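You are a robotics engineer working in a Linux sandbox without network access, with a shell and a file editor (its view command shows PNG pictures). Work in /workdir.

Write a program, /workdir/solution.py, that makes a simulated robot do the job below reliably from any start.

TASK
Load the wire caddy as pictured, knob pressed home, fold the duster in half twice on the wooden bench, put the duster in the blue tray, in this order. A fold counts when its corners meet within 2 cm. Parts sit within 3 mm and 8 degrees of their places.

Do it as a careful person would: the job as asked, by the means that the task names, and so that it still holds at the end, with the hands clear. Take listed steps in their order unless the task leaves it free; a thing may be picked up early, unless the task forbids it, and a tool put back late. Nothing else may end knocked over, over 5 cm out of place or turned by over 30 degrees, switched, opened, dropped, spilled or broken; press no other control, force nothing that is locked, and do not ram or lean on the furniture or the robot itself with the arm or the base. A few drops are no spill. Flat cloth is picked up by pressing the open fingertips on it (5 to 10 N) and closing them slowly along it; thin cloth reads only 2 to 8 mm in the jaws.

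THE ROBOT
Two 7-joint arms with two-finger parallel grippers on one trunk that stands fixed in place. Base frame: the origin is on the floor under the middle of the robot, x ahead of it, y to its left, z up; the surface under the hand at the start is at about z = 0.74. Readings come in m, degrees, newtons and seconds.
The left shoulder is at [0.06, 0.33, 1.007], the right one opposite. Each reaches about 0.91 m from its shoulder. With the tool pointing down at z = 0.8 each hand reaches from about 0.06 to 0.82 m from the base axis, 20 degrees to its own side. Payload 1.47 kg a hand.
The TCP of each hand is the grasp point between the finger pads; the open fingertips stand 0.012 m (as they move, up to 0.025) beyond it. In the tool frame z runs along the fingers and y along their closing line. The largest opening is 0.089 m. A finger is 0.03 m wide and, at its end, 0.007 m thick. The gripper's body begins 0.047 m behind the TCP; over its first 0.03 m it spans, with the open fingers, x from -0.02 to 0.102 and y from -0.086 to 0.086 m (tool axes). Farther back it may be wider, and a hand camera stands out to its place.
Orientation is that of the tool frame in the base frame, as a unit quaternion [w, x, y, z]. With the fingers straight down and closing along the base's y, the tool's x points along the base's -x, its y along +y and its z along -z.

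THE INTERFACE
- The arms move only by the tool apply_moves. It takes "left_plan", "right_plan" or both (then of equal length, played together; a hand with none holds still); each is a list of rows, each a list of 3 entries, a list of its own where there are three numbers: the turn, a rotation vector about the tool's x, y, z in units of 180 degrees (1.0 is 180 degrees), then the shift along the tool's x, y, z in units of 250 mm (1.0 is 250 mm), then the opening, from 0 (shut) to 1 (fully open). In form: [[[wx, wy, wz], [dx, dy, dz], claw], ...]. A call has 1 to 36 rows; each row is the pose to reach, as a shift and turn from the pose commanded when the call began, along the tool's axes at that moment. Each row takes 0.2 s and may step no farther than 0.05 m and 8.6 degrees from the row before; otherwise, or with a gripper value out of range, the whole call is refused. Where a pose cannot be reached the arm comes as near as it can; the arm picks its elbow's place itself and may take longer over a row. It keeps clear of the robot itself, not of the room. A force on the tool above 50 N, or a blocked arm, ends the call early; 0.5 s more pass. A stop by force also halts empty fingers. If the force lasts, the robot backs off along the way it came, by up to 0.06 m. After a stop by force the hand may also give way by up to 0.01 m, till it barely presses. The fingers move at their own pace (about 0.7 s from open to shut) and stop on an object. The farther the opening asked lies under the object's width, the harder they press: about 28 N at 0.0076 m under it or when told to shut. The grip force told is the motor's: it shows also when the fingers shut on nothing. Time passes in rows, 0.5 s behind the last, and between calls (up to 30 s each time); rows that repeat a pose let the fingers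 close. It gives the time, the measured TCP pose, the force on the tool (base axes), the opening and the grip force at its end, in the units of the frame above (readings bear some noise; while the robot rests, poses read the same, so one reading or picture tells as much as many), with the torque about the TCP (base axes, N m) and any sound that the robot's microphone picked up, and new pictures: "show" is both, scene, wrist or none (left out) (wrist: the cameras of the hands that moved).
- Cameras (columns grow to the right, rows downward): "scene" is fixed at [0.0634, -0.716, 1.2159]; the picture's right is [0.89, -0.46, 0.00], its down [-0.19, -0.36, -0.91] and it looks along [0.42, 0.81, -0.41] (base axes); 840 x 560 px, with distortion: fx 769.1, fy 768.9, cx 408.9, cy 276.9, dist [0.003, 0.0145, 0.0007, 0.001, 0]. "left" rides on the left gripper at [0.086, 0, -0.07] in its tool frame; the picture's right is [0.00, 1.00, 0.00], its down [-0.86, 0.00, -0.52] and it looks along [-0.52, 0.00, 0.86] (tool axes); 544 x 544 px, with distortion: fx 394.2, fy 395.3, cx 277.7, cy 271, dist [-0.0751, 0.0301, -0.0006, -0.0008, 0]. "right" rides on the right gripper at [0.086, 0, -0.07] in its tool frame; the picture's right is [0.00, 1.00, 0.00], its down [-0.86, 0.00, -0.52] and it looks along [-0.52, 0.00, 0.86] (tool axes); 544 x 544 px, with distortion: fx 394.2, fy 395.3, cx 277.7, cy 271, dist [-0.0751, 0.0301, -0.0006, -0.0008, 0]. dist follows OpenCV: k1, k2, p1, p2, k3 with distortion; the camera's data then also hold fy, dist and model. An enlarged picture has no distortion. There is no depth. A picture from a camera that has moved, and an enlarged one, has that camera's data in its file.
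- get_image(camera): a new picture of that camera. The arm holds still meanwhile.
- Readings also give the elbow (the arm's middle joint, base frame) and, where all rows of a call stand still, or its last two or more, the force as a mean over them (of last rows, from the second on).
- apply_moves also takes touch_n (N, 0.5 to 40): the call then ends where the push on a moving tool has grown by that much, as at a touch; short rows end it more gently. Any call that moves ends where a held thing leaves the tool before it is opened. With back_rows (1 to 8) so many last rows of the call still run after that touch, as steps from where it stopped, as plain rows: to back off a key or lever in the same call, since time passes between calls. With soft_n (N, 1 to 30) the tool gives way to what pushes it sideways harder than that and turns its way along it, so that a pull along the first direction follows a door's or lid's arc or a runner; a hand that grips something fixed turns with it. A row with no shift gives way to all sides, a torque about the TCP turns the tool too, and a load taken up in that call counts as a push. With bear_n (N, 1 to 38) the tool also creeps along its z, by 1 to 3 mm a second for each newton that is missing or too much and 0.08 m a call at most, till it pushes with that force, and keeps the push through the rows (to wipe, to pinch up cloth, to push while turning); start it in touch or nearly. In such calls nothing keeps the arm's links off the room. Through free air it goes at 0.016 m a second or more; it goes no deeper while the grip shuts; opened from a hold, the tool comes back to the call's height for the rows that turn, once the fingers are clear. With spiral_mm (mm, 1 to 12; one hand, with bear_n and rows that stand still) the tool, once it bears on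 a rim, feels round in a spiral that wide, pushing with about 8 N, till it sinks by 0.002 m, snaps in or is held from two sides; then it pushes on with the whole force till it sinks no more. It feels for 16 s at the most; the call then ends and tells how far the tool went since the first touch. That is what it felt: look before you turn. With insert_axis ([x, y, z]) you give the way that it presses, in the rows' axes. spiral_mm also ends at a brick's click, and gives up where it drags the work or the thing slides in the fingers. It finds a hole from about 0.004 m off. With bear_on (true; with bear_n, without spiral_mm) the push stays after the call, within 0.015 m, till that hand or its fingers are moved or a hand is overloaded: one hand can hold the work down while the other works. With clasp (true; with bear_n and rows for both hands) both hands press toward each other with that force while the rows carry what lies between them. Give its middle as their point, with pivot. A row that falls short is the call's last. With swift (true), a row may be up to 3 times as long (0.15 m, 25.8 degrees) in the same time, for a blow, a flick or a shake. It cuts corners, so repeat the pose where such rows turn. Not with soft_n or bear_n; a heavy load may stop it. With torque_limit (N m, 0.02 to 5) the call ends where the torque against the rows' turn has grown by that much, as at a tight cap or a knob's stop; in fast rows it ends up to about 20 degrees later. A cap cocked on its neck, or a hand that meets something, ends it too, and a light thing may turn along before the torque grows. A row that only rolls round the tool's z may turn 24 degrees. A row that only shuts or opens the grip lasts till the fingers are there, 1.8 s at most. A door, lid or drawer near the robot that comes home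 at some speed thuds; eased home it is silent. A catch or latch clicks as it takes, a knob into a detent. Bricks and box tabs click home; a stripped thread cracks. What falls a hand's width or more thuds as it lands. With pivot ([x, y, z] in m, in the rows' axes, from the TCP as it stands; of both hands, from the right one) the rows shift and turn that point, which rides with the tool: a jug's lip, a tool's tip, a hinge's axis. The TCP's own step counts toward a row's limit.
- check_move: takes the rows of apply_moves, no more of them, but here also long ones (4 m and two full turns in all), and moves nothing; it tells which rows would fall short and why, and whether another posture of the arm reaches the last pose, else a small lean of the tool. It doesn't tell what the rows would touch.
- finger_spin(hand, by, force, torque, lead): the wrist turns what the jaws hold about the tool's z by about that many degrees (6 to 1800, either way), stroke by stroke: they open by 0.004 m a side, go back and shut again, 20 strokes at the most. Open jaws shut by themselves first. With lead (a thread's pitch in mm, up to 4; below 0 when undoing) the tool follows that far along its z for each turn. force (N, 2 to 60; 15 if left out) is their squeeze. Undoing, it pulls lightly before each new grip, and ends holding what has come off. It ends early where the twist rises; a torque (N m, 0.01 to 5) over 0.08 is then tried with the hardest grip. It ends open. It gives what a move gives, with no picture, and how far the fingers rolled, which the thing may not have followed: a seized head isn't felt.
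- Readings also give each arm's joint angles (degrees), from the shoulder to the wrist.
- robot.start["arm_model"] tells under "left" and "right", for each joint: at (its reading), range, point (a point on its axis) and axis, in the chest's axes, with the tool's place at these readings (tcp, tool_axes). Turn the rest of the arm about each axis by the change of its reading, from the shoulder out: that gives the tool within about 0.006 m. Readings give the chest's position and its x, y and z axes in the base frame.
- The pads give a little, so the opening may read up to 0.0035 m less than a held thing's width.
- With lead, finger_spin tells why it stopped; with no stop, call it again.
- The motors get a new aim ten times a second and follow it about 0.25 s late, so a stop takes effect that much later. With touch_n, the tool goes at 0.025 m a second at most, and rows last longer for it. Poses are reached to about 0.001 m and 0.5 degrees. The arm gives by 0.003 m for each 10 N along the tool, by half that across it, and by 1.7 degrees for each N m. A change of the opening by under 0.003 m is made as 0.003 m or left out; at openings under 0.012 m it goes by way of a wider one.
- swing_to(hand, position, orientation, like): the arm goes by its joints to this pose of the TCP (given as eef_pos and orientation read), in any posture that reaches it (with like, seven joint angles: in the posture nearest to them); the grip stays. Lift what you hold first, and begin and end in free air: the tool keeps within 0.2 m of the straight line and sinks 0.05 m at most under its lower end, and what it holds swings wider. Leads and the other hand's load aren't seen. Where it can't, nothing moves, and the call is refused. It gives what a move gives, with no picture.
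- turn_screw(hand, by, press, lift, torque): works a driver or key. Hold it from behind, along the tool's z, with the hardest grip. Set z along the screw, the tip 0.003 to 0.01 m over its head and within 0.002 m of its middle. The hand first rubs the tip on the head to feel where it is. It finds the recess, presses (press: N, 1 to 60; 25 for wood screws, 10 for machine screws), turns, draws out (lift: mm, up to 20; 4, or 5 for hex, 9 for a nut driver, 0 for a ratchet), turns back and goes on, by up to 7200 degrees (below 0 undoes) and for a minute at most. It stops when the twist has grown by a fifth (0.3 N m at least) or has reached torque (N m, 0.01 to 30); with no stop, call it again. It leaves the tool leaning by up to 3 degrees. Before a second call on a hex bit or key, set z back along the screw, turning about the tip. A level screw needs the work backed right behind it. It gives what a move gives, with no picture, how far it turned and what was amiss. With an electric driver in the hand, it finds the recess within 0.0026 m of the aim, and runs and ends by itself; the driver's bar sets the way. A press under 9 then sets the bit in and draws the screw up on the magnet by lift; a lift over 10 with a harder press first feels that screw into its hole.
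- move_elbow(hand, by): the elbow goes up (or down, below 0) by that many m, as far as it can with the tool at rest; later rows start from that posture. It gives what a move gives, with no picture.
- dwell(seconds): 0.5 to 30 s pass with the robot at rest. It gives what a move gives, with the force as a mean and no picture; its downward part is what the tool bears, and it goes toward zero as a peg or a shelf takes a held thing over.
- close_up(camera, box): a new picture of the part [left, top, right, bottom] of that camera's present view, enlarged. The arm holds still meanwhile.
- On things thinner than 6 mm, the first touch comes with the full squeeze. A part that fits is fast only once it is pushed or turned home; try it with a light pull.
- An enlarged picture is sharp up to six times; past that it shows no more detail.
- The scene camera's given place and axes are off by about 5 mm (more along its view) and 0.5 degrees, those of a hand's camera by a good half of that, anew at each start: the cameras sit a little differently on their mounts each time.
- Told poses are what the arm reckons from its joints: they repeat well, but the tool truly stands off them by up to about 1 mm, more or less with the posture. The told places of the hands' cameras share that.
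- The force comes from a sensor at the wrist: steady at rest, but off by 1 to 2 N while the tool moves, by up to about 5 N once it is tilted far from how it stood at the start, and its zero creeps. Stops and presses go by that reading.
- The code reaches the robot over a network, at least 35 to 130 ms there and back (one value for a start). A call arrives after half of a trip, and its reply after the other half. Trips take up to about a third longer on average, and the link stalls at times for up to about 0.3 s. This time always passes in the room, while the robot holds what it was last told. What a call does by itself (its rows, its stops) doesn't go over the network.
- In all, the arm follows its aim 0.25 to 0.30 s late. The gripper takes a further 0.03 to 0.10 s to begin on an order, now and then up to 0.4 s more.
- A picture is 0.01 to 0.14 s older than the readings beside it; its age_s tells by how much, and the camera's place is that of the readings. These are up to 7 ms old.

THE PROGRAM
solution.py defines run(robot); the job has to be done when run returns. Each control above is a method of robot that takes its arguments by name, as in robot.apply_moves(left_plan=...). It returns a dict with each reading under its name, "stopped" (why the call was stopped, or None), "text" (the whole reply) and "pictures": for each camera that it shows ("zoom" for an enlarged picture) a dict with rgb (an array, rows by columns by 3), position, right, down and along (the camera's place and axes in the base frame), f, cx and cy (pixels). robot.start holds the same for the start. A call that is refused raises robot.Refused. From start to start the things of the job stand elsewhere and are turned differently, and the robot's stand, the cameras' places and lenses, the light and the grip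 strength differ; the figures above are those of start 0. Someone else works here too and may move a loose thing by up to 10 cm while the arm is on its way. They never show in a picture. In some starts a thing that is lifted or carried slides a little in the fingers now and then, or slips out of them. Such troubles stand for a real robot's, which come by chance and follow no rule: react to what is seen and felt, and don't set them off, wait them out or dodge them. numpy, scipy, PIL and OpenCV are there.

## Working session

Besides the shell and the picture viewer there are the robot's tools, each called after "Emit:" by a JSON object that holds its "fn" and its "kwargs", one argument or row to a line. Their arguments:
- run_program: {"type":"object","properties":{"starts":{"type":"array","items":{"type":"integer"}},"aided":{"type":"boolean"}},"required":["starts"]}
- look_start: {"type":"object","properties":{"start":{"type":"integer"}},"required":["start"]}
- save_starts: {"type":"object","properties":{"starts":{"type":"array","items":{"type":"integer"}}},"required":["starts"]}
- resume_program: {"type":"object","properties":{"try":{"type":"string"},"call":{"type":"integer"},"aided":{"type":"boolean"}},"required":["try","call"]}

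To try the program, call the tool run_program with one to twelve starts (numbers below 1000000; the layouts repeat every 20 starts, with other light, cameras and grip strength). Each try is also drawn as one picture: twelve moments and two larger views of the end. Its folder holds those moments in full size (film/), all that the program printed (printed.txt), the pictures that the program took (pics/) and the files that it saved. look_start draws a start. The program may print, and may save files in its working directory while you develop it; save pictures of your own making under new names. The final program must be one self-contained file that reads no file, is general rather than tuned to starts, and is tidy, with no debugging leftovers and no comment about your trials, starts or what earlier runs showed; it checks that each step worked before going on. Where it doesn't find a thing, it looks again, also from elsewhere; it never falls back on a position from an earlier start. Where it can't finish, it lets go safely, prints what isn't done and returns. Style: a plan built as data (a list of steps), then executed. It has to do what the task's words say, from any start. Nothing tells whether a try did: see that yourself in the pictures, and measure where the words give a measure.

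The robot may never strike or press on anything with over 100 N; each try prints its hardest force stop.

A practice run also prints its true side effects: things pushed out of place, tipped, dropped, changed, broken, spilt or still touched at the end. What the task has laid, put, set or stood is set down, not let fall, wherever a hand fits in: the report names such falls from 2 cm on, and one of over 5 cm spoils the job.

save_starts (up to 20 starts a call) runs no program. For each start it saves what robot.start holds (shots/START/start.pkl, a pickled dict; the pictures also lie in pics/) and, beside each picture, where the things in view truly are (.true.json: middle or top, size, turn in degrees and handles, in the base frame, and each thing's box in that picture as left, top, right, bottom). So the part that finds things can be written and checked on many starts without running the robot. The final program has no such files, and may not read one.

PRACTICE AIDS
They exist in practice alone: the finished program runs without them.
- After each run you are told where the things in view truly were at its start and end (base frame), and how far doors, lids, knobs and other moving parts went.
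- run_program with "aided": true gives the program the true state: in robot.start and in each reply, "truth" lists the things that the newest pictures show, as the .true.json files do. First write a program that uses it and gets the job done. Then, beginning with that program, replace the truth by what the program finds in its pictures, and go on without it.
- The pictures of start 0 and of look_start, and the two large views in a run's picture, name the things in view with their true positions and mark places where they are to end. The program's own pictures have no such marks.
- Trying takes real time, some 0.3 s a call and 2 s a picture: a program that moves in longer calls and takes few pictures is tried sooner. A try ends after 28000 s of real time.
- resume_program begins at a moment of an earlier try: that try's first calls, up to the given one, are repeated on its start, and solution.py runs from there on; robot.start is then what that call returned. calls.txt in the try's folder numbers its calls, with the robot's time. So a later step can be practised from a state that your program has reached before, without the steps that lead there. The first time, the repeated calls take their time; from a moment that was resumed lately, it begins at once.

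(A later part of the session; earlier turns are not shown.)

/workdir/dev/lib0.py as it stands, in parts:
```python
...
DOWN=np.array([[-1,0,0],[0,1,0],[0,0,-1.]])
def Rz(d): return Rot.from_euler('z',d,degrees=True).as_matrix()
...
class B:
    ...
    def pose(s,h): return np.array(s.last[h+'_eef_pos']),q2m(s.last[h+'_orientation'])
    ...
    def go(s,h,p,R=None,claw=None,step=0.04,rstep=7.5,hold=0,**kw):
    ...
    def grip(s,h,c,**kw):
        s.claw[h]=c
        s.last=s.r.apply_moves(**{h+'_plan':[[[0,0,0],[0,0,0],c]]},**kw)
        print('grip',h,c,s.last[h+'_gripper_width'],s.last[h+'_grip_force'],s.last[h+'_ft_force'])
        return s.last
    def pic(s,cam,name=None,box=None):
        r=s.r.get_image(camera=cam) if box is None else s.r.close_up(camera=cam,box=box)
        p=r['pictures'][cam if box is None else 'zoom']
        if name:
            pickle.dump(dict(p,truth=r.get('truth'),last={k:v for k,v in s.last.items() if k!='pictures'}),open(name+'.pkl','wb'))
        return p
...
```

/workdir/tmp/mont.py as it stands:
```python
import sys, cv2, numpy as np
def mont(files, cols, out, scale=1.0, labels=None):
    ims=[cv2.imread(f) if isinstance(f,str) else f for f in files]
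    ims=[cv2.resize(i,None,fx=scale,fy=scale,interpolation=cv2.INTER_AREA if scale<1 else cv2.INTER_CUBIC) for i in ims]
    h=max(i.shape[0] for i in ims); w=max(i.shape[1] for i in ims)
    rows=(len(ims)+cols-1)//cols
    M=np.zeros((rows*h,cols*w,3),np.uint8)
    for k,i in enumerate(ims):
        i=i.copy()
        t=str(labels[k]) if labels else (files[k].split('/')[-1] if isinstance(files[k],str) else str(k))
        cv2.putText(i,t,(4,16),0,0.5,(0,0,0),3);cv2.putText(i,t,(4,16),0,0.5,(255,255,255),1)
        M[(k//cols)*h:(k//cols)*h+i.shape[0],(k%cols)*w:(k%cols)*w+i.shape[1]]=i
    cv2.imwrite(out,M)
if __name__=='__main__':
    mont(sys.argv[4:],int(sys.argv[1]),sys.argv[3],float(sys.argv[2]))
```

View /workdir/tmp/a.png

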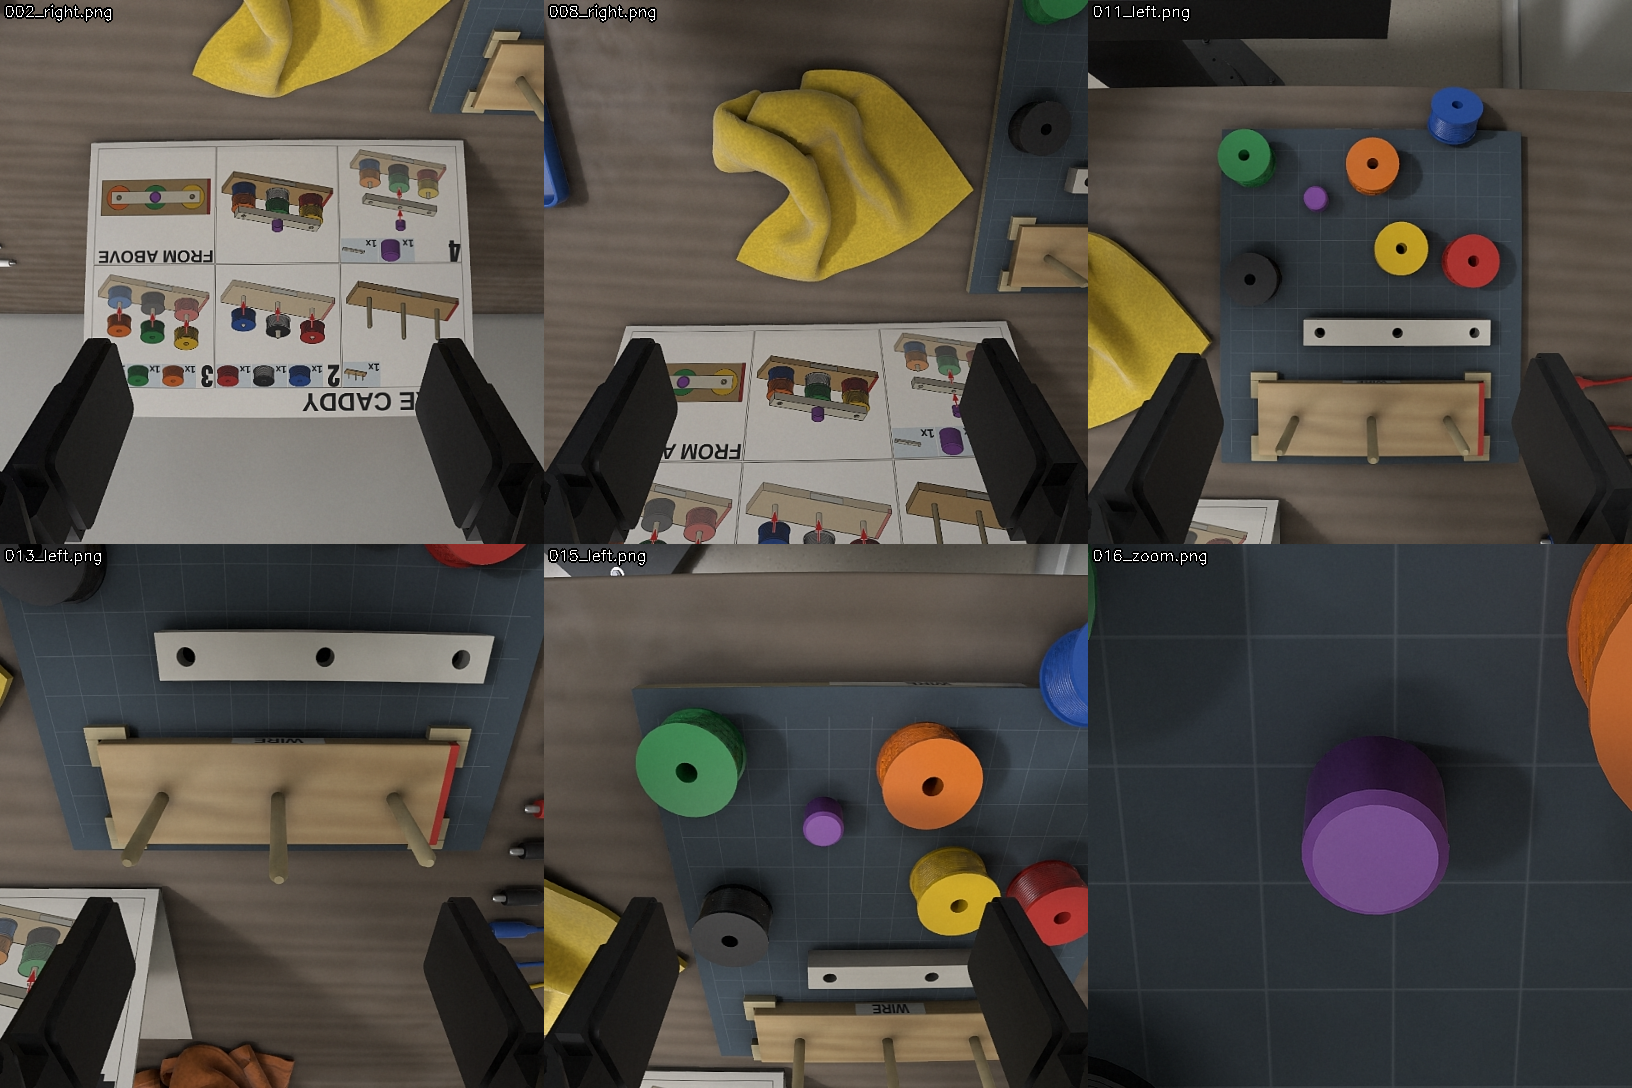

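View /workdir/tmp/b.png

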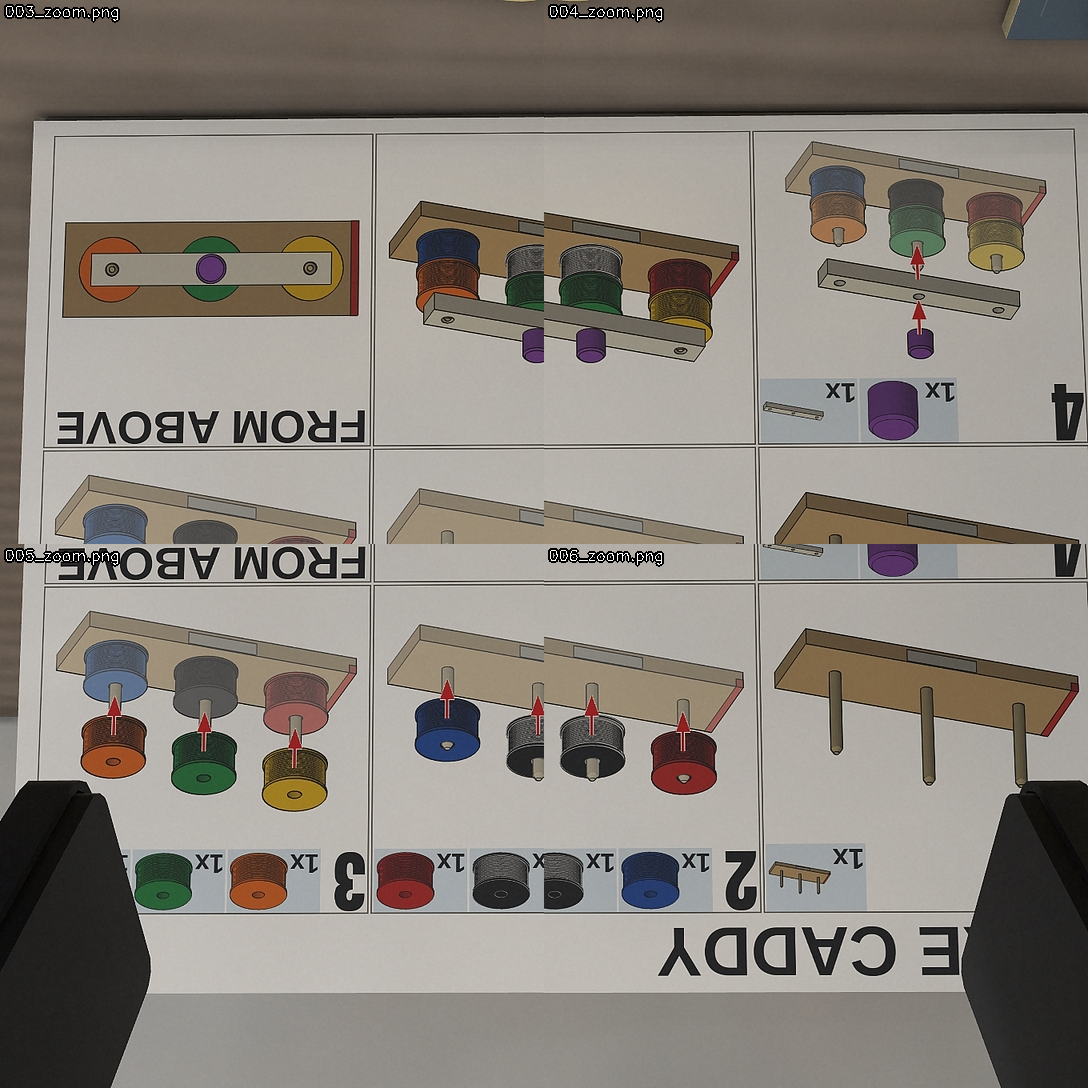

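```bash
cd /workdir; cat dev/lib0.py > solution.py; cat >> solution.py <<'E'
def duster(b,cam='right'):
    for c in (cam,'scene','left'):
        r=b.r.get_image(camera=c)
        for t in r['truth']:
            if t['name']=='duster':
                print('DUSTER',t['own_corners'],t['lies_open'],t['top_z']); return np.array(t['own_corners'])
def run(robot):
    b=B(robot)
    t0=time.time()
    b.go('right',[0.33,0.0,0.80],DOWN,hold=2)
    for c in (1,0.75,0.5,0.25,0.1,0):
        b.grip('right',c)
        b.go('right',[0.33,0.0,0.772],DOWN,hold=2)
        r=b.go('right',[0.33,0.0,0.745],DOWN,step=0.002,touch_n=2)
        print(r['text'] if c==1 else '')
        r=robot.dwell(seconds=0.5); print(c,r['right_eef_pos'],r['right_ft_force'],r['right_gripper_width'])
        b.last=r
        b.go('right',[0.33,0.0,0.79],DOWN,hold=1)
    b.go('right',[0.33,0.0,0.88],DOWN,claw=0.5)
    print(robot.check_move(right_plan=[[[0,0,0],[-1,0,0],1],[[0,0,0],[-2,0,0],1]]))
    print(robot.check_move(right_plan=[[[0,0,0],[-0.2,0,0],1]]))
    print('real',time.time()-t0)
    C=duster(b)
    a,c=C[2],C[3]
    u=(c-a); u[2]=0; u/=np.linalg.norm(u); n=np.array([-u[1],u[0],0])
    ga=a+0.022*u+0.018*n; gc=c-0.022*u+0.018*n
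    yaw=np.degrees(np.arctan2(u[1],u[0]))-90
    for h,g in (('right',ga),('left',gc)):
        R=Rz(yaw)@DOWN
        b.go(h,[g[0],g[1],0.88],R,claw=0.35,hold=2)
        b.go(h,[g[0],g[1],0.785],R,hold=2)
        b.pic(h)
        b.go(h,[g[0],g[1],0.75],R,step=0.003,touch_n=4)
        rows=[[[0,0,0],[0,0,0],0.35]]*3+[[[0,0,0],[0,0,0],float(x)] for x in np.linspace(0.35,0,10)]+[[[0,0,0],[0,0,0],0]]*3
        b.last=robot.apply_moves(**{h+'_plan':rows},bear_n=7); b.claw[h]=0
        print(b.last['text'])
        b.pic(h)
        b.go(h,[g[0],g[1],0.80],R,step=0.01,hold=2)
        b.pic(h)
    print('real',time.time()-t0)
    duster(b)
    def both(pl,pr,n,Rl=DOWN,Rr=DOWN,**kw):
        pls={}
        for h,p,R in(('left',pl,Rl),('right',pr,Rr)):
            p0,R0=b.pose(h); rv=Rot.from_matrix(R0.T@R).as_rotvec()/np.pi; d=R0.T@(np.array(p)-p0)/0.25
            pls[h+'_plan']=[[list(rv*k/n),list(d*k/n),b.claw[h]] for k in list(range(1,n+1))+[n,n]]
        b.last=robot.apply_moves(**pls,**kw)
        print('both',[ (b.last[h+'_eef_pos'],b.last[h+'_ft_force'],b.last[h+'_gripper_width']) for h in('left','right')],b.last['stopped'])
    both([0.45,0.20,1.03],[0.45,0.0,1.03],15)
    duster(b,'scene'); b.pic('left'); b.pic('right')
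    both([0.33,0.20,1.0],[0.33,0.0,1.0],8)
    duster(b,'scene')
    both([0.56,0.20,0.78],[0.56,0.0,0.78],20)
    duster(b,'scene')
    b.claw={'left':0.4,'right':0.4}
    both([0.56,0.20,0.775],[0.56,0.0,0.775],4)
    both([0.46,0.22,1.0],[0.46,-0.02,1.0],10)
    duster(b)
    print('real',time.time()-t0)
E
```

```text
(no output)
```

Emit:
{"fn": "run_program", "kwargs": {
  "starts": [0],
  "aided": true
}}

```text
start 0: the program ran to its end; ended at 91 s after 63 calls; force stops 0; side effects: none; picture: runs/003_start0/film.png
truly, at the start (base frame, m): wire reel middle [0.408, 0.529, 0.763], turned -90.0 degrees; wire reel middle [0.424, 0.344, 0.763], turned -171.0 degrees; wire reel middle [0.281, 0.517, 0.76], turned -162.0 degrees; wire reel middle [0.398, 0.469, 0.763], turned -6.0 degrees; wire reel middle [0.321, 0.338, 0.763], turned 103.0 degrees; wire reel middle [0.328, 0.445, 0.763], turned -90.0 degrees; top bar middle [0.469, 0.467, 0.758], turned -90.0 degrees; knob middle [0.355, 0.397, 0.759], turned -98.0 degrees; duster middle [0.46, 0.151, 0.758], its own corners [[0.4, 0.165, 0.743], [0.442, 0.083, 0.743], [0.553, 0.069, 0.743], [0.481, 0.3, 0.746]], 44% lying open; wooden bench top [0.645, 0.165, 0.74], turned -90.0 degrees; blue tray top [0.39, -0.197, 0.744], turned -88.0 degrees; wire caddy leaflet middle [0.725, 0.152, 0.873], turned -89.0 degrees; wire caddy board middle [0.44, 0.445, 0.748], turned -90.0 degrees; wire caddy middle [0.545, 0.445, 0.793], turned -90.0 degrees; blue tray middle [0.39, -0.197, 0.752], turned -88.0 degrees; red plug middle [0.519, 0.626, 0.746], turned -1.0 degrees
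truly, at the end (base frame, m): wire reel middle [0.408, 0.529, 0.763], turned -90.0 degrees; wire reel middle [0.424, 0.344, 0.763], turned -171.0 degrees; wire reel middle [0.281, 0.517, 0.76], turned -162.0 degrees; wire reel middle [0.398, 0.469, 0.763], turned -6.0 degrees; wire reel middle [0.321, 0.338, 0.763], turned 103.0 degrees; wire reel middle [0.328, 0.445, 0.763], turned -90.0 degrees; top bar middle [0.469, 0.467, 0.758], turned -90.0 degrees; knob middle [0.355, 0.397, 0.759], turned -98.0 degrees; duster middle [0.467, 0.11, 0.743], its own corners [[0.335, 0.243, 0.748], [0.34, -0.025, 0.747], [0.596, -0.02, 0.746], [0.596, 0.24, 0.744]], 100% lying open; wooden bench top [0.645, 0.165, 0.74], turned -90.0 degrees; blue tray top [0.39, -0.197, 0.744], turned -88.0 degrees; blue tray middle [0.39, -0.197, 0.752], turned -88.0 degrees; wire caddy leaflet middle [0.725, 0.152, 0.873], turned -89.0 degrees; wire caddy board middle [0.44, 0.445, 0.748], turned -90.0 degrees; wire caddy middle [0.545, 0.445, 0.793], turned -90.0 degrees
05 0.2732 0.7849] F [-0.2, -0.1, 0.2] w 0.0308 None t 64.0
go left [0.4704 0.2736 0.75  ] -> [0.4716 0.2742 0.7688] F [-0.1, -0.2, 2.3] w 0.0308 stopped in row 8 (left hand): the force on the tool changed by as much as was asked; the commanded pose now lies on the row's line, as far along as the tool got t 66.3
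time_s: 71.6
left_eef_pos: [0.4723, 0.2735, 0.768]
left_orientation: [0.001, -0.152, 0.988, -0.001]
left_ft_force: [1.0, -1.5, 6.7]
left_mean force: [0.49, -1.07, 6.68]
left_torque: [-0.04, -0.02, 0.02]
left_gripper_width: 0.0044
left_grip_force: 27.8
left_joint angles: [-97.6, -42.3, 107.0, 135.6, 59.7, 48.1, 163.6]
left_elbow: [0.137, 0.1302, 1.214]
right_eef_pos: [0.529, 0.0826, 0.7954]
right_orientation: [0.0, -0.15, 0.989, -0.005]
right_ft_force: [-0.3, 0.3, -0.2]
right_mean force: [-0.26, 0.14, -0.13]
right_torque: [-0.02, -0.05, 0.02]
right_gripper_width: 0.0027
right_grip_force: 28.0
right_joint angles: [33.8, 41.7, 9.9, 86.7, -8.9, 52.7, -150.5]
right_elbow: [0.2489, -0.1921, 1.1909]
left joints allow a turn about the tool's z of: [360.0, -10.0]
chest position: [-0.0001, -0.0001, 1.0069]
chest axes: [[1.0, 0.0, 0.0001], [0.0, 1.0, 0.0001], [-0.0001, -0.0001, 1.0]]
go left [0.4704 0.2736 0.8   ] -> [0.4689 0.2738 0.7966] F [0.2, -0.2, -0.1] w 0.0044 None t 73.5
real 192.1511936187744
DUSTER [[0.4, 0.166, 0.743], [0.442, 0.083, 0.743], [0.546, 0.079, 0.762], [0.482, 0.289, 0.762]] 0.42 0.801
both [([0.4497, 0.1993, 1.0301], [0.0, 0.0, -0.1], 0.0044), ([0.4501, 0.0006, 1.0304], [-0.4, 0.2, -0.1], 0.0027)] None
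DUSTER [[0.366, 0.234, 0.812], [0.428, -0.014, 0.78], [0.467, -0.009, 1.0], [0.466, 0.21, 0.994]] 0.28 1.015
both [([0.33, 0.2002, 0.9998], [0.1, -0.1, -0.3], 0.0044), ([0.33, 0.0007, 0.9992], [-0.4, 0.4, -0.2], 0.0027)] None
DUSTER [[0.267, 0.24, 0.778], [0.308, -0.015, 0.748], [0.347, -0.009, 0.969], [0.346, 0.211, 0.964]] 0.25 0.985
both [([0.5606, 0.2003, 0.7811], [-0.3, -0.1, -0.1], 0.0044), ([0.5609, -0.0007, 0.7807], [-0.4, -0.2, -0.1], 0.0027)] None
DUSTER [[0.335, 0.243, 0.747], [0.341, -0.025, 0.747], [0.577, -0.011, 0.752], [0.577, 0.212, 0.745]] 0.94 0.767
both [([0.5608, 0.2001, 0.775], [0.2, -0.1, 0.1], 0.0352), ([0.5595, -0.0003, 0.7754], [-0.5, -0.1, 0.0], 0.0356)] None
both [([0.4588, 0.2204, 0.9997], [0.2, -0.1, -0.2], 0.0352), ([0.4602, -0.0184, 1.0004], [-0.6, -0.2, -0.4], 0.0356)] None
DUSTER [[0.335, 0.243, 0.748], [0.34, -0.025, 0.747], [0.596, -0.02, 0.746], [0.596, 0.24, 0.744]] 1.0 0.752
real 292.77114248275757
```

```bash
cd /workdir; d=$(ls -d runs/* | tail -1); echo $d; grep -v -E '^(left_|right_|chest|time_s)' $d/printed.txt | cut -c1-600; ls $d/pics/*.png
```

```text
runs/003_start0
go right [0.33 0.   0.8 ] -> [0.33   0.     0.7999] F [-0.2, 0.1, 0.1] w 0.0888 None t 2.5
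grip right 1 0.0888 0.0 [-0.3, -0.1, 0.0]
go right [0.33  0.    0.772] -> [ 3.300e-01 -6.000e-04  7.717e-01] F [-0.5, 0.1, -0.1] w 0.0888 None t 4.5
go right [0.33  0.    0.745] -> [3.302e-01 1.000e-04 7.522e-01] F [0.0, 0.3, 0.9] w 0.0888 stopped in row 12 (right hand): the force on the tool changed by as much as was asked; the commanded pose now lies on the row's line, as far along as the tool got t 7.6
right joints allow a turn about the tool's z of: [350.0, -90.0]
stopped in row 12 (right hand): the force on the tool changed by as much as was asked; the commanded pose now lies on the row's line, as far along as the tool got
1 [0.3302, -0.0, 0.7522] [-0.1, 0.1, 0.7] 0.0888
go right [0.33 0.   0.79] -> [3.294e-01 3.000e-04 7.898e-01] F [-0.2, 0.0, -0.1] w 0.0888 None t 9.7
grip right 0.75 0.0668 0.1 [0.0, 0.0, 0.2]
go right [0.33  0.    0.772] -> [3.305e-01 1.000e-04 7.722e-01] F [-0.2, 0.1, 0.3] w 0.0668 None t 11.9
go right [0.33  0.    0.745] -> [3.305e-01 3.000e-04 7.593e-01] F [-0.3, 0.0, 0.3] w 0.0668 stopped in row 9 (right hand): the force on the tool changed by as much as was asked; the commanded pose now lies on the row's line, as far along as the tool got t 14.3

0.75 [0.3305, 0.0003, 0.7594] [-0.2, 0.1, 0.4] 0.0668
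go right [0.33 0.   0.79] -> [ 3.302e-01 -6.000e-04  7.903e-01] F [-0.3, 0.1, -0.2] w 0.0668 None t 16.4
grip right 0.5 0.0448 0.0 [-0.2, 0.2, -0.1]
go right [0.33  0.    0.772] -> [ 3.303e-01 -3.000e-04  7.719e-01] F [-0.4, 0.1, -0.3] w 0.0448 None t 18.8
go right [0.33  0.    0.745] -> [3.301e-01 1.000e-04 7.637e-01] F [0.0, 0.3, 0.0] w 0.0448 stopped in row 7 (right hand): the force on the tool changed by as much as was asked; the commanded pose now lies on the row's line, as far along as the tool got t 20.7

0.5 [0.3301, 0.0002, 0.7637] [0.0, 0.2, 0.5] 0.0448
go right [0.33 0.   0.79] -> [ 3.303e-01 -7.000e-04  7.897e-01] F [-0.6, 0.3, 0.2] w 0.0448 None t 22.8
grip right 0.25 0.022 0.1 [-0.4, 0.4, 0.1]
go right [0.33  0.    0.772] -> [0.3297 0.     0.7718] F [0.0, 0.1, 0.3] w 0.022 None t 25.0
go right [0.33  0.    0.745] -> [3.297e-01 2.000e-04 7.650e-01] F [-0.1, 0.5, 0.4] w 0.022 stopped in row 6 (right hand): the force on the tool changed by as much as was asked; the commanded pose now lies on the row's line, as far along as the tool got t 26.8

0.25 [0.3296, 0.0002, 0.765] [0.0, 0.3, 0.4] 0.022
go right [0.33 0.   0.79] -> [3.310e-01 1.000e-04 7.896e-01] F [-0.3, 0.2, 0.0] w 0.022 None t 28.9
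grip right 0.1 0.008 0.0 [-0.3, 0.4, 0.1]
go right [0.33  0.    0.772] -> [ 3.293e-01 -4.000e-04  7.728e-01] F [-0.2, -0.1, -0.1] w 0.008 None t 31.1
go right [0.33  0.    0.745] -> [ 3.295e-01 -5.000e-04  7.650e-01] F [-0.4, -0.3, 0.4] w 0.008 stopped in row 6 (right hand): the force on the tool changed by as much as was asked; the commanded pose now lies on the row's line, as far along as the tool got t 32.9

0.1 [0.3295, -0.0005, 0.765] [-0.1, 0.0, 0.3] 0.008
go right [0.33 0.   0.79] -> [ 3.300e-01 -1.000e-04  7.896e-01] F [-0.2, 0.0, -0.3] w 0.008 None t 35.0
grip right 0 0.0 22.9 [-0.2, 0.1, -0.4]
go right [0.33  0.    0.772] -> [3.303e-01 6.000e-04 7.720e-01] F [-0.3, 0.0, -0.1] w 0.0 None t 37.3
go right [0.33  0.    0.745] -> [3.301e-01 3.000e-04 7.642e-01] F [-0.1, -0.1, 0.7] w 0.0 stopped in row 6 (right hand): the force on the tool changed by as much as was asked; the commanded pose now lies on the row's line, as far along as the tool got t 39.1

0 [0.33, 0.0003, 0.7642] [-0.2, -0.1, 0.3] 0.0
go right [0.33 0.   0.79] -> [ 3.299e-01 -5.000e-04  7.899e-01] F [-0.2, 0.3, -0.3] w 0.0 None t 41.2
go right [0.33 0.   0.88] -> [3.311e-01 6.000e-04 8.807e-01] F [-0.2, 0.0, -0.1] w 0.0444 None t 42.4
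{'stopped': None, 'text': 'right hand would fall short: row 2 (row 2: the arm is stretched; short by 0.139 m and 0.0 degrees; no clear posture reaches the last pose from here)', 'right hand would fall short': 'row 2 (row 2: the arm is stretched; short by 0.139 m and 0.0 degrees; no clear posture reaches the last pose from here)', 'truth': [{'name': 'wire reel', 'centre': [0.408, 0.529, 0.763], 'size': [0.044, 0.042, 0.024], 'yaw': -90.0, 'tilt': 0, 'foot_top_z': [0.751, 0.775]}, {'name': 'wire reel', 'centre': [0.424, 0.344, 0.763], 'size': [0.044, 0.042, 0.024], 'yaw': -171.0, 'tilt': 0, 'foo
{'stopped': None, 'text': 'every row is in reach', 'every row is in reach': '', 'truth': [{'name': 'wire reel', 'centre': [0.408, 0.529, 0.763], 'size': [0.044, 0.042, 0.024], 'yaw': -90.0, 'tilt': 0, 'foot_top_z': [0.751, 0.775]}, {'name': 'wire reel', 'centre': [0.424, 0.344, 0.763], 'size': [0.044, 0.042, 0.024], 'yaw': -171.0, 'tilt': 0, 'foot_top_z': [0.751, 0.775]}, {'name': 'wire reel', 'centre': [0.281, 0.517, 0.76], 'size': [0.044, 0.042, 0.024], 'yaw': -162.0, 'tilt': 25, 'foot_top_z': [0.738, 0.782]}, {'name': 'wire reel', 'centre': [0.398, 0.469, 0.763], 'size': [0.044, 0.042, 0.02
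real 63.74174642562866
DUSTER [[0.4, 0.165, 0.743], [0.442, 0.083, 0.743], [0.553, 0.069, 0.743], [0.481, 0.3, 0.746]] 0.44 0.801
go right [0.5293 0.0846 0.88  ] -> [0.5292 0.0842 0.8776] F [-0.2, -0.1, 0.0] w 0.0316 None t 45.0
go right [0.5293 0.0846 0.785 ] -> [0.5288 0.0847 0.7859] F [-0.3, 0.0, 0.0] w 0.0316 None t 46.7
go right [0.5293 0.0846 0.75  ] -> [0.53   0.0856 0.7688] F [0.1, 0.1, 2.1] w 0.0316 stopped in row 9 (right hand): the force on the tool changed by as much as was asked; the commanded pose now lies on the row's line, as far along as the tool got t 49.1
right joints allow a turn about the tool's z of: [360.0, -40.0]
go right [0.5293 0.0846 0.8   ] -> [0.5288 0.083  0.7954] F [-0.1, 0.4, -0.2] w 0.0027 None t 59.9
go left [0.4704 0.2736 0.88  ] -> [0.4702 0.274  0.8801] F [-0.2, -0.1, -0.2] w 0.0308 None t 62.4
go left [0.4704 0.2736 0.785 ] -> [0.4705 0.2732 0.7849] F [-0.2, -0.1, 0.2] w 0.0308 None t 64.0
go left [0.4704 0.2736 0.75  ] -> [0.4716 0.2742 0.7688] F [-0.1, -0.2, 2.3] w 0.0308 stopped in row 8 (left hand): the force on the tool changed by as much as was asked; the commanded pose now lies on the row's line, as far along as the tool got t 66.3
left joints allow a turn about the tool's z of: [360.0, -10.0]
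go left [0.4704 0.2736 0.8   ] -> [0.4689 0.2738 0.7966] F [0.2, -0.2, -0.1] w 0.0044 None t 73.5
real 192.1511936187744
DUSTER [[0.4, 0.166, 0.743], [0.442, 0.083, 0.743], [0.546, 0.079, 0.762], [0.482, 0.289, 0.762]] 0.42 0.801
both [([0.4497, 0.1993, 1.0301], [0.0, 0.0, -0.1], 0.0044), ([0.4501, 0.0006, 1.0304], [-0.4, 0.2, -0.1], 0.0027)] None
DUSTER [[0.366, 0.234, 0.812], [0.428, -0.014, 0.78], [0.467, -0.009, 1.0], [0.466, 0.21, 0.994]] 0.28 1.015
both [([0.33, 0.2002, 0.9998], [0.1, -0.1, -0.3], 0.0044), ([0.33, 0.0007, 0.9992], [-0.4, 0.4, -0.2], 0.0027)] None
DUSTER [[0.267, 0.24, 0.778], [0.308, -0.015, 0.748], [0.347, -0.009, 0.969], [0.346, 0.211, 0.964]] 0.25 0.985
both [([0.5606, 0.2003, 0.7811], [-0.3, -0.1, -0.1], 0.0044), ([0.5609, -0.0007, 0.7807], [-0.4, -0.2, -0.1], 0.0027)] None
DUSTER [[0.335, 0.243, 0.747], [0.341, -0.025, 0.747], [0.577, -0.011, 0.752], [0.577, 0.212, 0.745]] 0.94 0.767
both [([0.5608, 0.2001, 0.775], [0.2, -0.1, 0.1], 0.0352), ([0.5595, -0.0003, 0.7754], [-0.5, -0.1, 0.0], 0.0356)] None
both [([0.4588, 0.2204, 0.9997], [0.2, -0.1, -0.2], 0.0352), ([0.4602, -0.0184, 1.0004], [-0.6, -0.2, -0.4], 0.0356)] None
DUSTER [[0.335, 0.243, 0.748], [0.34, -0.025, 0.747], [0.596, -0.02, 0.746], [0.596, 0.24, 0.744]] 1.0 0.752
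real 292.77114248275757
runs/003_start0/pics/000_left.png
runs/003_start0/pics/000_right.png
runs/003_start0/pics/000_scene.png
runs/003_start0/pics/041_right.png
runs/003_start0/pics/045_right.png
runs/003_start0/pics/049_right.png
runs/003_start0/pics/051_right.png
runs/003_start0/pics/055_left.png
runs/003_start0/pics/059_left.png
runs/003_start0/pics/061_left.png
runs/003_start0/pics/062_right.png
runs/003_start0/pics/065_scene.png
runs/003_start0/pics/066_left.png
runs/003_start0/pics/067_right.png
runs/003_start0/pics/069_scene.png
runs/003_start0/pics/072_scene.png
runs/003_start0/pics/075_right.png
```

```bash
cd /workdir/runs/003_start0/pics; python3 ../../../tmp/mont.py 4 0.7 ../../../tmp/a.png 045_right.png 049_right.png 051_right.png 061_left.png 065_scene.png 069_scene.png 072_scene.png 075_right.png
```

```text
(no output)
```

View /workdir/tmp/a.png

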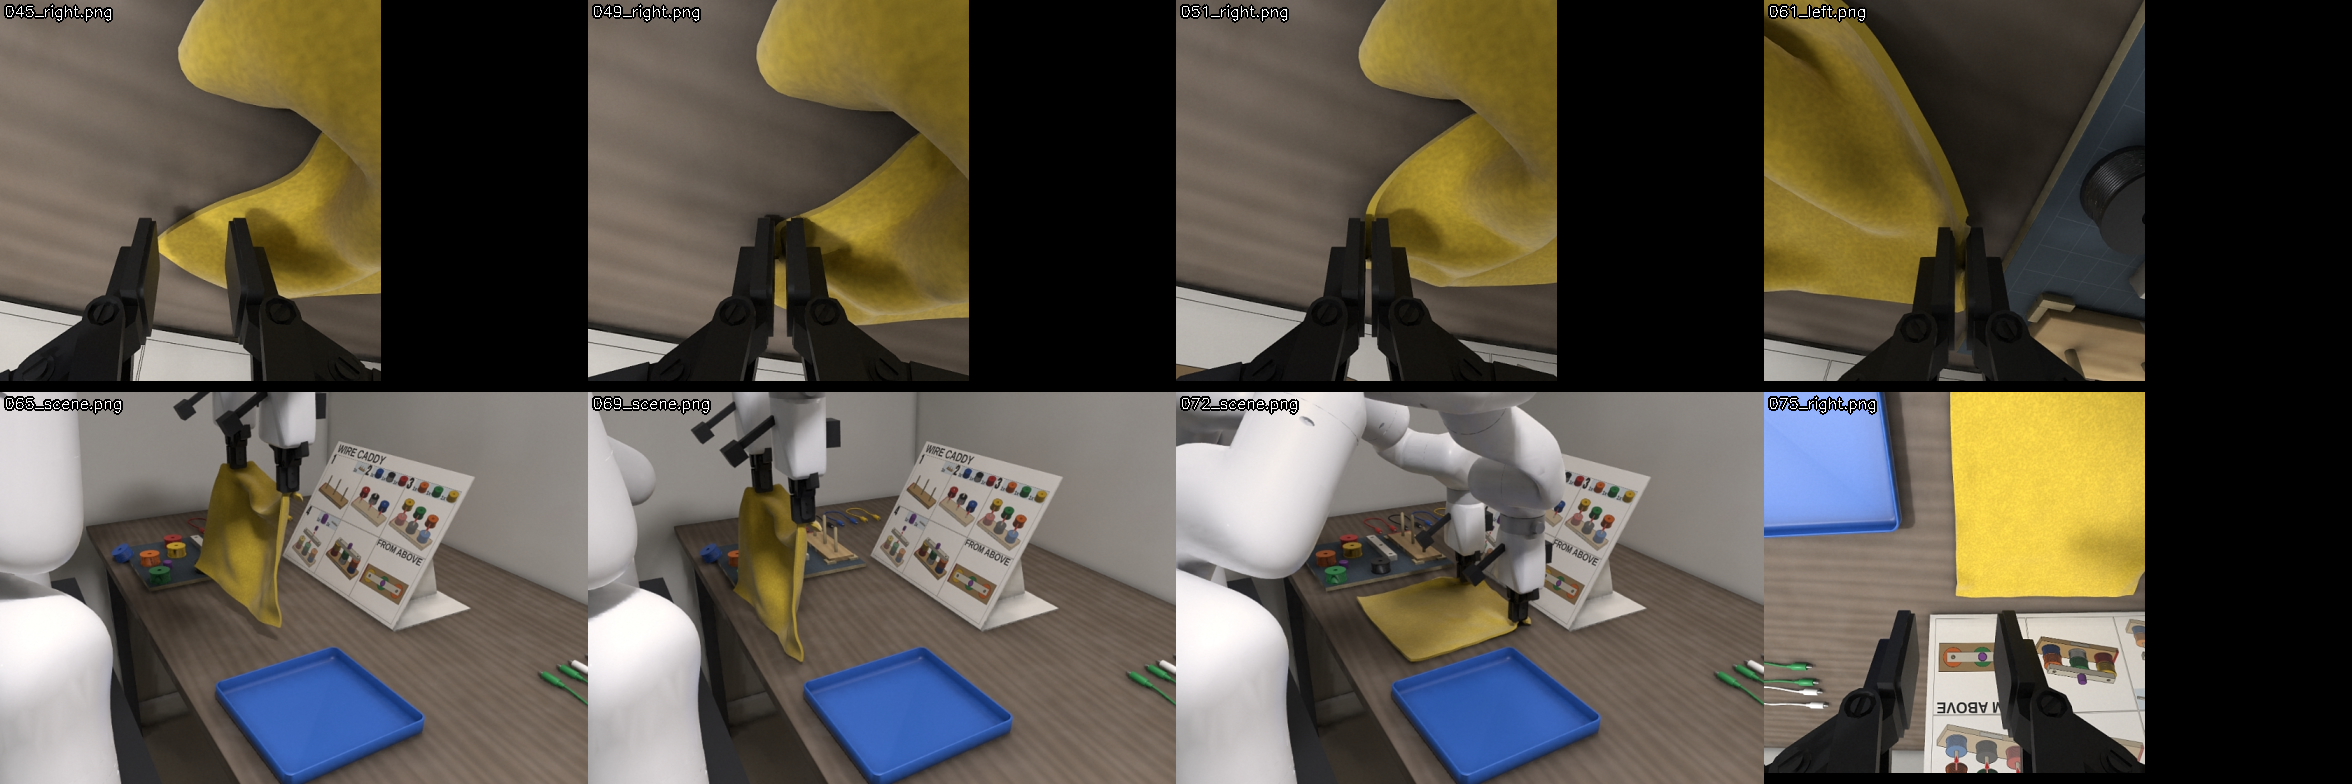

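```bash
cd /workdir; cat >> dev/lib0.py <<'E'
def duster(b,cam='right',tag=''):
    for c in (cam,'scene','left'):
        r=b.r.get_image(camera=c)
        for t in r['truth']:
            if t['name']=='duster':
                print('DUSTER',tag,t['own_corners'],t['lies_open'],t['top_z'],{k:v for k,v in t.items() if k not in('own_corners','lies_open','top_z','name','box')}); return np.array(t['own_corners'])
def path(b,ways,hold=2,**kw):
    pls={}
    for h,way in ways.items():
        p0,R0=b.pose(h)
        rows=[[list(Rot.from_matrix(R0.T@R).as_rotvec()/np.pi),list(R0.T@(np.array(p)-p0)/0.25),b.claw[h]] for p,R in way]
        pls[h+'_plan']=rows+[rows[-1]]*hold
    b.last=b.r.apply_moves(**pls,**kw)
    print('path',[ (b.last[h+'_eef_pos'],b.last[h+'_ft_force'],b.last[h+'_gripper_width']) for h in ways],b.last['stopped'],b.last['time_s'])
def line(b,h,p,R,n):
    p0,R0=b.pose(h); rv=Rot.from_matrix(R0.T@R).as_rotvec()
    return [(p0+(np.array(p)-p0)*k/n,R0@Rot.from_rotvec(rv*k/n).as_matrix()) for k in range(1,n+1)]
def roll(b,h,deg):
    n=int(np.ceil(abs(deg)/23))
    b.last=b.r.apply_moves(**{h+'_plan':[[[0,0,deg/180*k/n],[0,0,0],b.claw[h]] for k in range(1,n+1)]})
    print('roll',h,b.last[h+'_orientation'],b.last[h+'_joint angles'],b.last['time_s'])
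def pinch(b,hands,n=8,f=7):
    pl={h+'_plan':[[[0,0,0],[0,0,0],b.claw[h]]]*2+[[[0,0,0],[0,0,0],float(x)] for x in np.linspace(b.claw[h],0,n)[1:]]+[[[0,0,0],[0,0,0],0]]*2 for h in hands}
    b.last=b.r.apply_moves(**pl,bear_n=f)
    for h in hands: b.claw[h]=0
    print('pinch',[ (b.last[h+'_eef_pos'],b.last[h+'_ft_force'],b.last[h+'_gripper_width']) for h in hands],b.last['stopped'],b.last['time_s'])
E
cat dev/lib0.py > solution.py; cat >> solution.py <<'E'
def run(robot):
    b=B(robot); t0=time.time()
    C=duster(b)
    roll(b,'left',90); roll(b,'right',270)
    RL=Rz(-90)@DOWN; RR=Rz(90)@DOWN
    b.claw={'left':0.45,'right':0.45}
    gl=C[3]+[-0.008,-0.025,0]; gr=C[2]+[-0.008,0.025,0]
    path(b,{'left':line(b,'left',[gl[0],gl[1],0.775],RL,10),'right':line(b,'right',[gr[0],gr[1],0.775],RR,10)})
    b.pic('left');b.pic('right')
    pinch(b,['left','right'])
    b.pic('left');b.pic('right')
    duster(b,'scene','pinched')
    pl,pr=b.pose('left')[0],b.pose('right')[0]
    el=C[0]+[0.012,-0.025,0]; er=C[1]+[0.012,0.025,0]
    def arc(p,e,R,n=20):
        out=[]
        for k in range(1,n+1):
            s=k/n; q=p+(e-p)*(1-np.cos(np.pi*s))/2; q[2]=p[2]+0.012*s+0.085*np.sin(np.pi*s)
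            out.append((q,R))
        return out
    al,ar=arc(pl,el,RL),arc(pr,er,RR)
    path(b,{'left':al[:10],'right':ar[:10]},hold=0); duster(b,'scene','mid');b.pic('left')
    path(b,{'left':al[10:],'right':ar[10:]}); duster(b,'scene','end');b.pic('left');b.pic('right')
    b.claw={'left':0.4,'right':0.4}
    path(b,{h:[b.pose(h)]*3 for h in b.claw},hold=0); duster(b,'scene','open');b.pic('left')
    path(b,{h:line(b,h,b.pose(h)[0]+[0.03,0,0.15],b.pose(h)[1],6) for h in b.claw},hold=0); duster(b,'scene','up');b.pic('left');b.pic('right')
    print('real',time.time()-t0)
E
```

```text
(no output)
```

Emit:
{"fn": "resume_program", "kwargs": {
  "try": "003_start0",
  "call": 62,
  "aided": true
}}

```text
start 0: the program ran to its end; ended at 118 s after 24 calls; force stops 0; side effects: none; picture: runs/004_start0/film.png
truly, at the start (base frame, m): wire reel middle [0.408, 0.529, 0.763], turned -90.0 degrees; wire reel middle [0.424, 0.344, 0.763], turned -171.0 degrees; wire reel middle [0.281, 0.517, 0.76], turned -162.0 degrees; wire reel middle [0.398, 0.469, 0.763], turned -6.0 degrees; wire reel middle [0.321, 0.338, 0.763], turned 103.0 degrees; wire reel middle [0.328, 0.445, 0.763], turned -90.0 degrees; top bar middle [0.469, 0.467, 0.758], turned -90.0 degrees; knob middle [0.355, 0.397, 0.759], turned -98.0 degrees; duster middle [0.46, 0.151, 0.758], its own corners [[0.4, 0.165, 0.743], [0.442, 0.083, 0.743], [0.553, 0.069, 0.743], [0.481, 0.3, 0.746]], 44% lying open; wooden bench top [0.645, 0.165, 0.74], turned -90.0 degrees; blue tray top [0.39, -0.197, 0.744], turned -88.0 degrees; wire caddy leaflet middle [0.725, 0.152, 0.873], turned -89.0 degrees; wire caddy board middle [0.44, 0.445, 0.748], turned -90.0 degrees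; wire caddy middle [0.545, 0.445, 0.793], turned -90.0 degrees; blue tray middle [0.39, -0.197, 0.752], turned -88.0 degrees; red plug middle [0.519, 0.626, 0.746], turned -1.0 degrees
truly, at the end (base frame, m): wire reel middle [0.408, 0.529, 0.763], turned -90.0 degrees; wire reel middle [0.424, 0.344, 0.763], turned -171.0 degrees; wire reel middle [0.281, 0.517, 0.76], turned -162.0 degrees; wire reel middle [0.398, 0.469, 0.763], turned -6.0 degrees; wire reel middle [0.321, 0.338, 0.763], turned 103.0 degrees; wire reel middle [0.328, 0.445, 0.763], turned -90.0 degrees; top bar middle [0.469, 0.467, 0.758], turned -90.0 degrees; knob middle [0.355, 0.397, 0.759], turned -98.0 degrees; duster middle [0.392, 0.109, 0.746], its own corners [[0.348, 0.242, 0.743], [0.353, -0.024, 0.743], [0.312, -0.024, 0.743], [0.311, 0.24, 0.743]], 56% lying open; wooden bench top [0.645, 0.165, 0.74], turned -90.0 degrees; blue tray top [0.39, -0.197, 0.744], turned -88.0 degrees; blue tray middle [0.39, -0.197, 0.752], turned -88.0 degrees; wire caddy board middle [0.44, 0.445, 0.748], turned -90.0 degrees; wire caddy middle [0.545, 0.445, 0.793], turned -90.0 degrees; wire caddy leaflet middle [0.725, 0.152, 0.873], turned -89.0 degrees
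DUSTER  [[0.335, 0.243, 0.748], [0.34, -0.025, 0.747], [0.596, -0.02, 0.746], [0.596, 0.24, 0.744]] 1.0 0.752 {'centre': [0.467, 0.11, 0.743], 'corners': [[0.335, 0.243, 0.748], [0.34, -0.025, 0.747], [0.596, -0.02, 0.746], [0.596, 0.24, 0.744]]}
roll left [0.001, 0.71, 0.704, 0.0] [-53.0, -25.7, 59.0, 123.2, 23.0, 72.1, 85.4] 92.4
roll right [-0.003, -0.706, 0.708, -0.001] [35.9, 6.2, 2.2, 103.9, -0.4, 70.1, 128.4] 95.6
path [([0.5875, 0.2144, 0.775], [0.0, 0.1, -0.1], 0.0404), ([0.5882, 0.0052, 0.7753], [-0.4, 0.0, -0.2], 0.0396)] None 98.7
pinch [([0.5877, 0.2141, 0.7682], [-1.6, -0.3, 7.2], 0.0064), ([0.5893, 0.0071, 0.7678], [-2.0, -0.1, 6.7], 0.0072)] None 106.9
DUSTER pinched [[0.349, 0.244, 0.748], [0.352, -0.023, 0.747], [0.591, -0.009, 0.759], [0.589, 0.239, 0.744]] 0.94 0.759 {'centre': [0.479, 0.109, 0.744], 'corners': [[0.349, 0.244, 0.748], [0.352, -0.023, 0.747], [0.591, -0.02, 0.753], [0.589, 0.239, 0.744]]}
path [([0.4664, 0.2157, 0.8545], [-0.1, -2.8, 0.1], 0.006), ([0.4697, 0.0026, 0.854], [-0.3, 2.7, -0.4], 0.0068)] None 109.9
DUSTER mid [[0.349, 0.244, 0.749], [0.352, -0.023, 0.747], [0.472, -0.013, 0.845], [0.467, 0.241, 0.831]] 0.58 0.845 {'centre': [0.445, 0.109, 0.768], 'corners': [[0.349, 0.244, 0.749], [0.352, -0.023, 0.747], [0.503, -0.023, 0.759], [0.497, 0.244, 0.758]]}
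path [([0.347, 0.2183, 0.7819], [-0.1, -4.3, 0.5], 0.006), ([0.3522, 0.0025, 0.7821], [-0.7, 4.2, 1.9], 0.0068)] None 113.2
DUSTER end [[0.351, 0.244, 0.743], [0.352, -0.024, 0.742], [0.354, -0.013, 0.773], [0.348, 0.243, 0.758]] 0.45 0.773 {'centre': [0.395, 0.11, 0.748], 'corners': [[0.343, 0.245, 0.757], [0.35, -0.023, 0.746], [0.457, -0.024, 0.743], [0.456, 0.244, 0.756]]}
path [([0.3467, 0.2178, 0.7821], [0.1, -0.2, 0.3], 0.036), ([0.3523, 0.0035, 0.7831], [-0.6, -0.1, -0.2], 0.0356)] None 116.0
DUSTER open [[0.348, 0.242, 0.744], [0.353, -0.024, 0.745], [0.339, -0.015, 0.786], [0.335, 0.229, 0.784]] 0.52 0.786 {'centre': [0.393, 0.109, 0.748], 'corners': [[0.339, 0.239, 0.761], [0.343, -0.021, 0.761], [0.457, -0.024, 0.743], [0.455, 0.244, 0.756]]}
path [([0.3771, 0.2183, 0.9313], [0.4, 0.0, 0.0], 0.036), ([0.3834, 0.0017, 0.9299], [0.1, 0.3, -0.3], 0.0356)] None 118.0
DUSTER up [[0.348, 0.242, 0.743], [0.353, -0.024, 0.743], [0.312, -0.024, 0.743], [0.311, 0.24, 0.743]] 0.56 0.76 {'centre': [0.392, 0.109, 0.746], 'corners': [[0.311, 0.24, 0.743], [0.312, -0.024, 0.743], [0.457, -0.024, 0.743], [0.455, 0.244, 0.756]]}
real 128.2081742286682
```

```bash
cd /workdir; d=$(ls -d runs/* | tail -1); echo $d; ls $d/pics/*.png | xargs -n1 basename | tr '\n' ' '
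```

```text
runs/004_start0
076_right.png 082_left.png 083_right.png 086_left.png 087_right.png 088_scene.png 090_scene.png 091_left.png 093_scene.png 094_left.png 095_right.png 097_scene.png 098_left.png 100_scene.png 101_left.png 102_right.png 
```

```bash
cd /workdir/runs/004_start0/pics; python3 ../../../tmp/mont.py 4 0.7 ../../../tmp/a.png 082_left.png 086_left.png 087_right.png 091_left.png 094_left.png 095_right.png 098_left.png 101_left.png;  python3 - <<'E'
import sys; sys.path.insert(0,'/workdir/tmp')
from mont import *
fs=['088_scene.png','090_scene.png','093_scene.png','097_scene.png','100_scene.png']
mont([cv2.imread(f)[150:420,150:620] for f in fs],3,'/workdir/tmp/b.png',1.1,fs)
E
```

```text
(no output)
```

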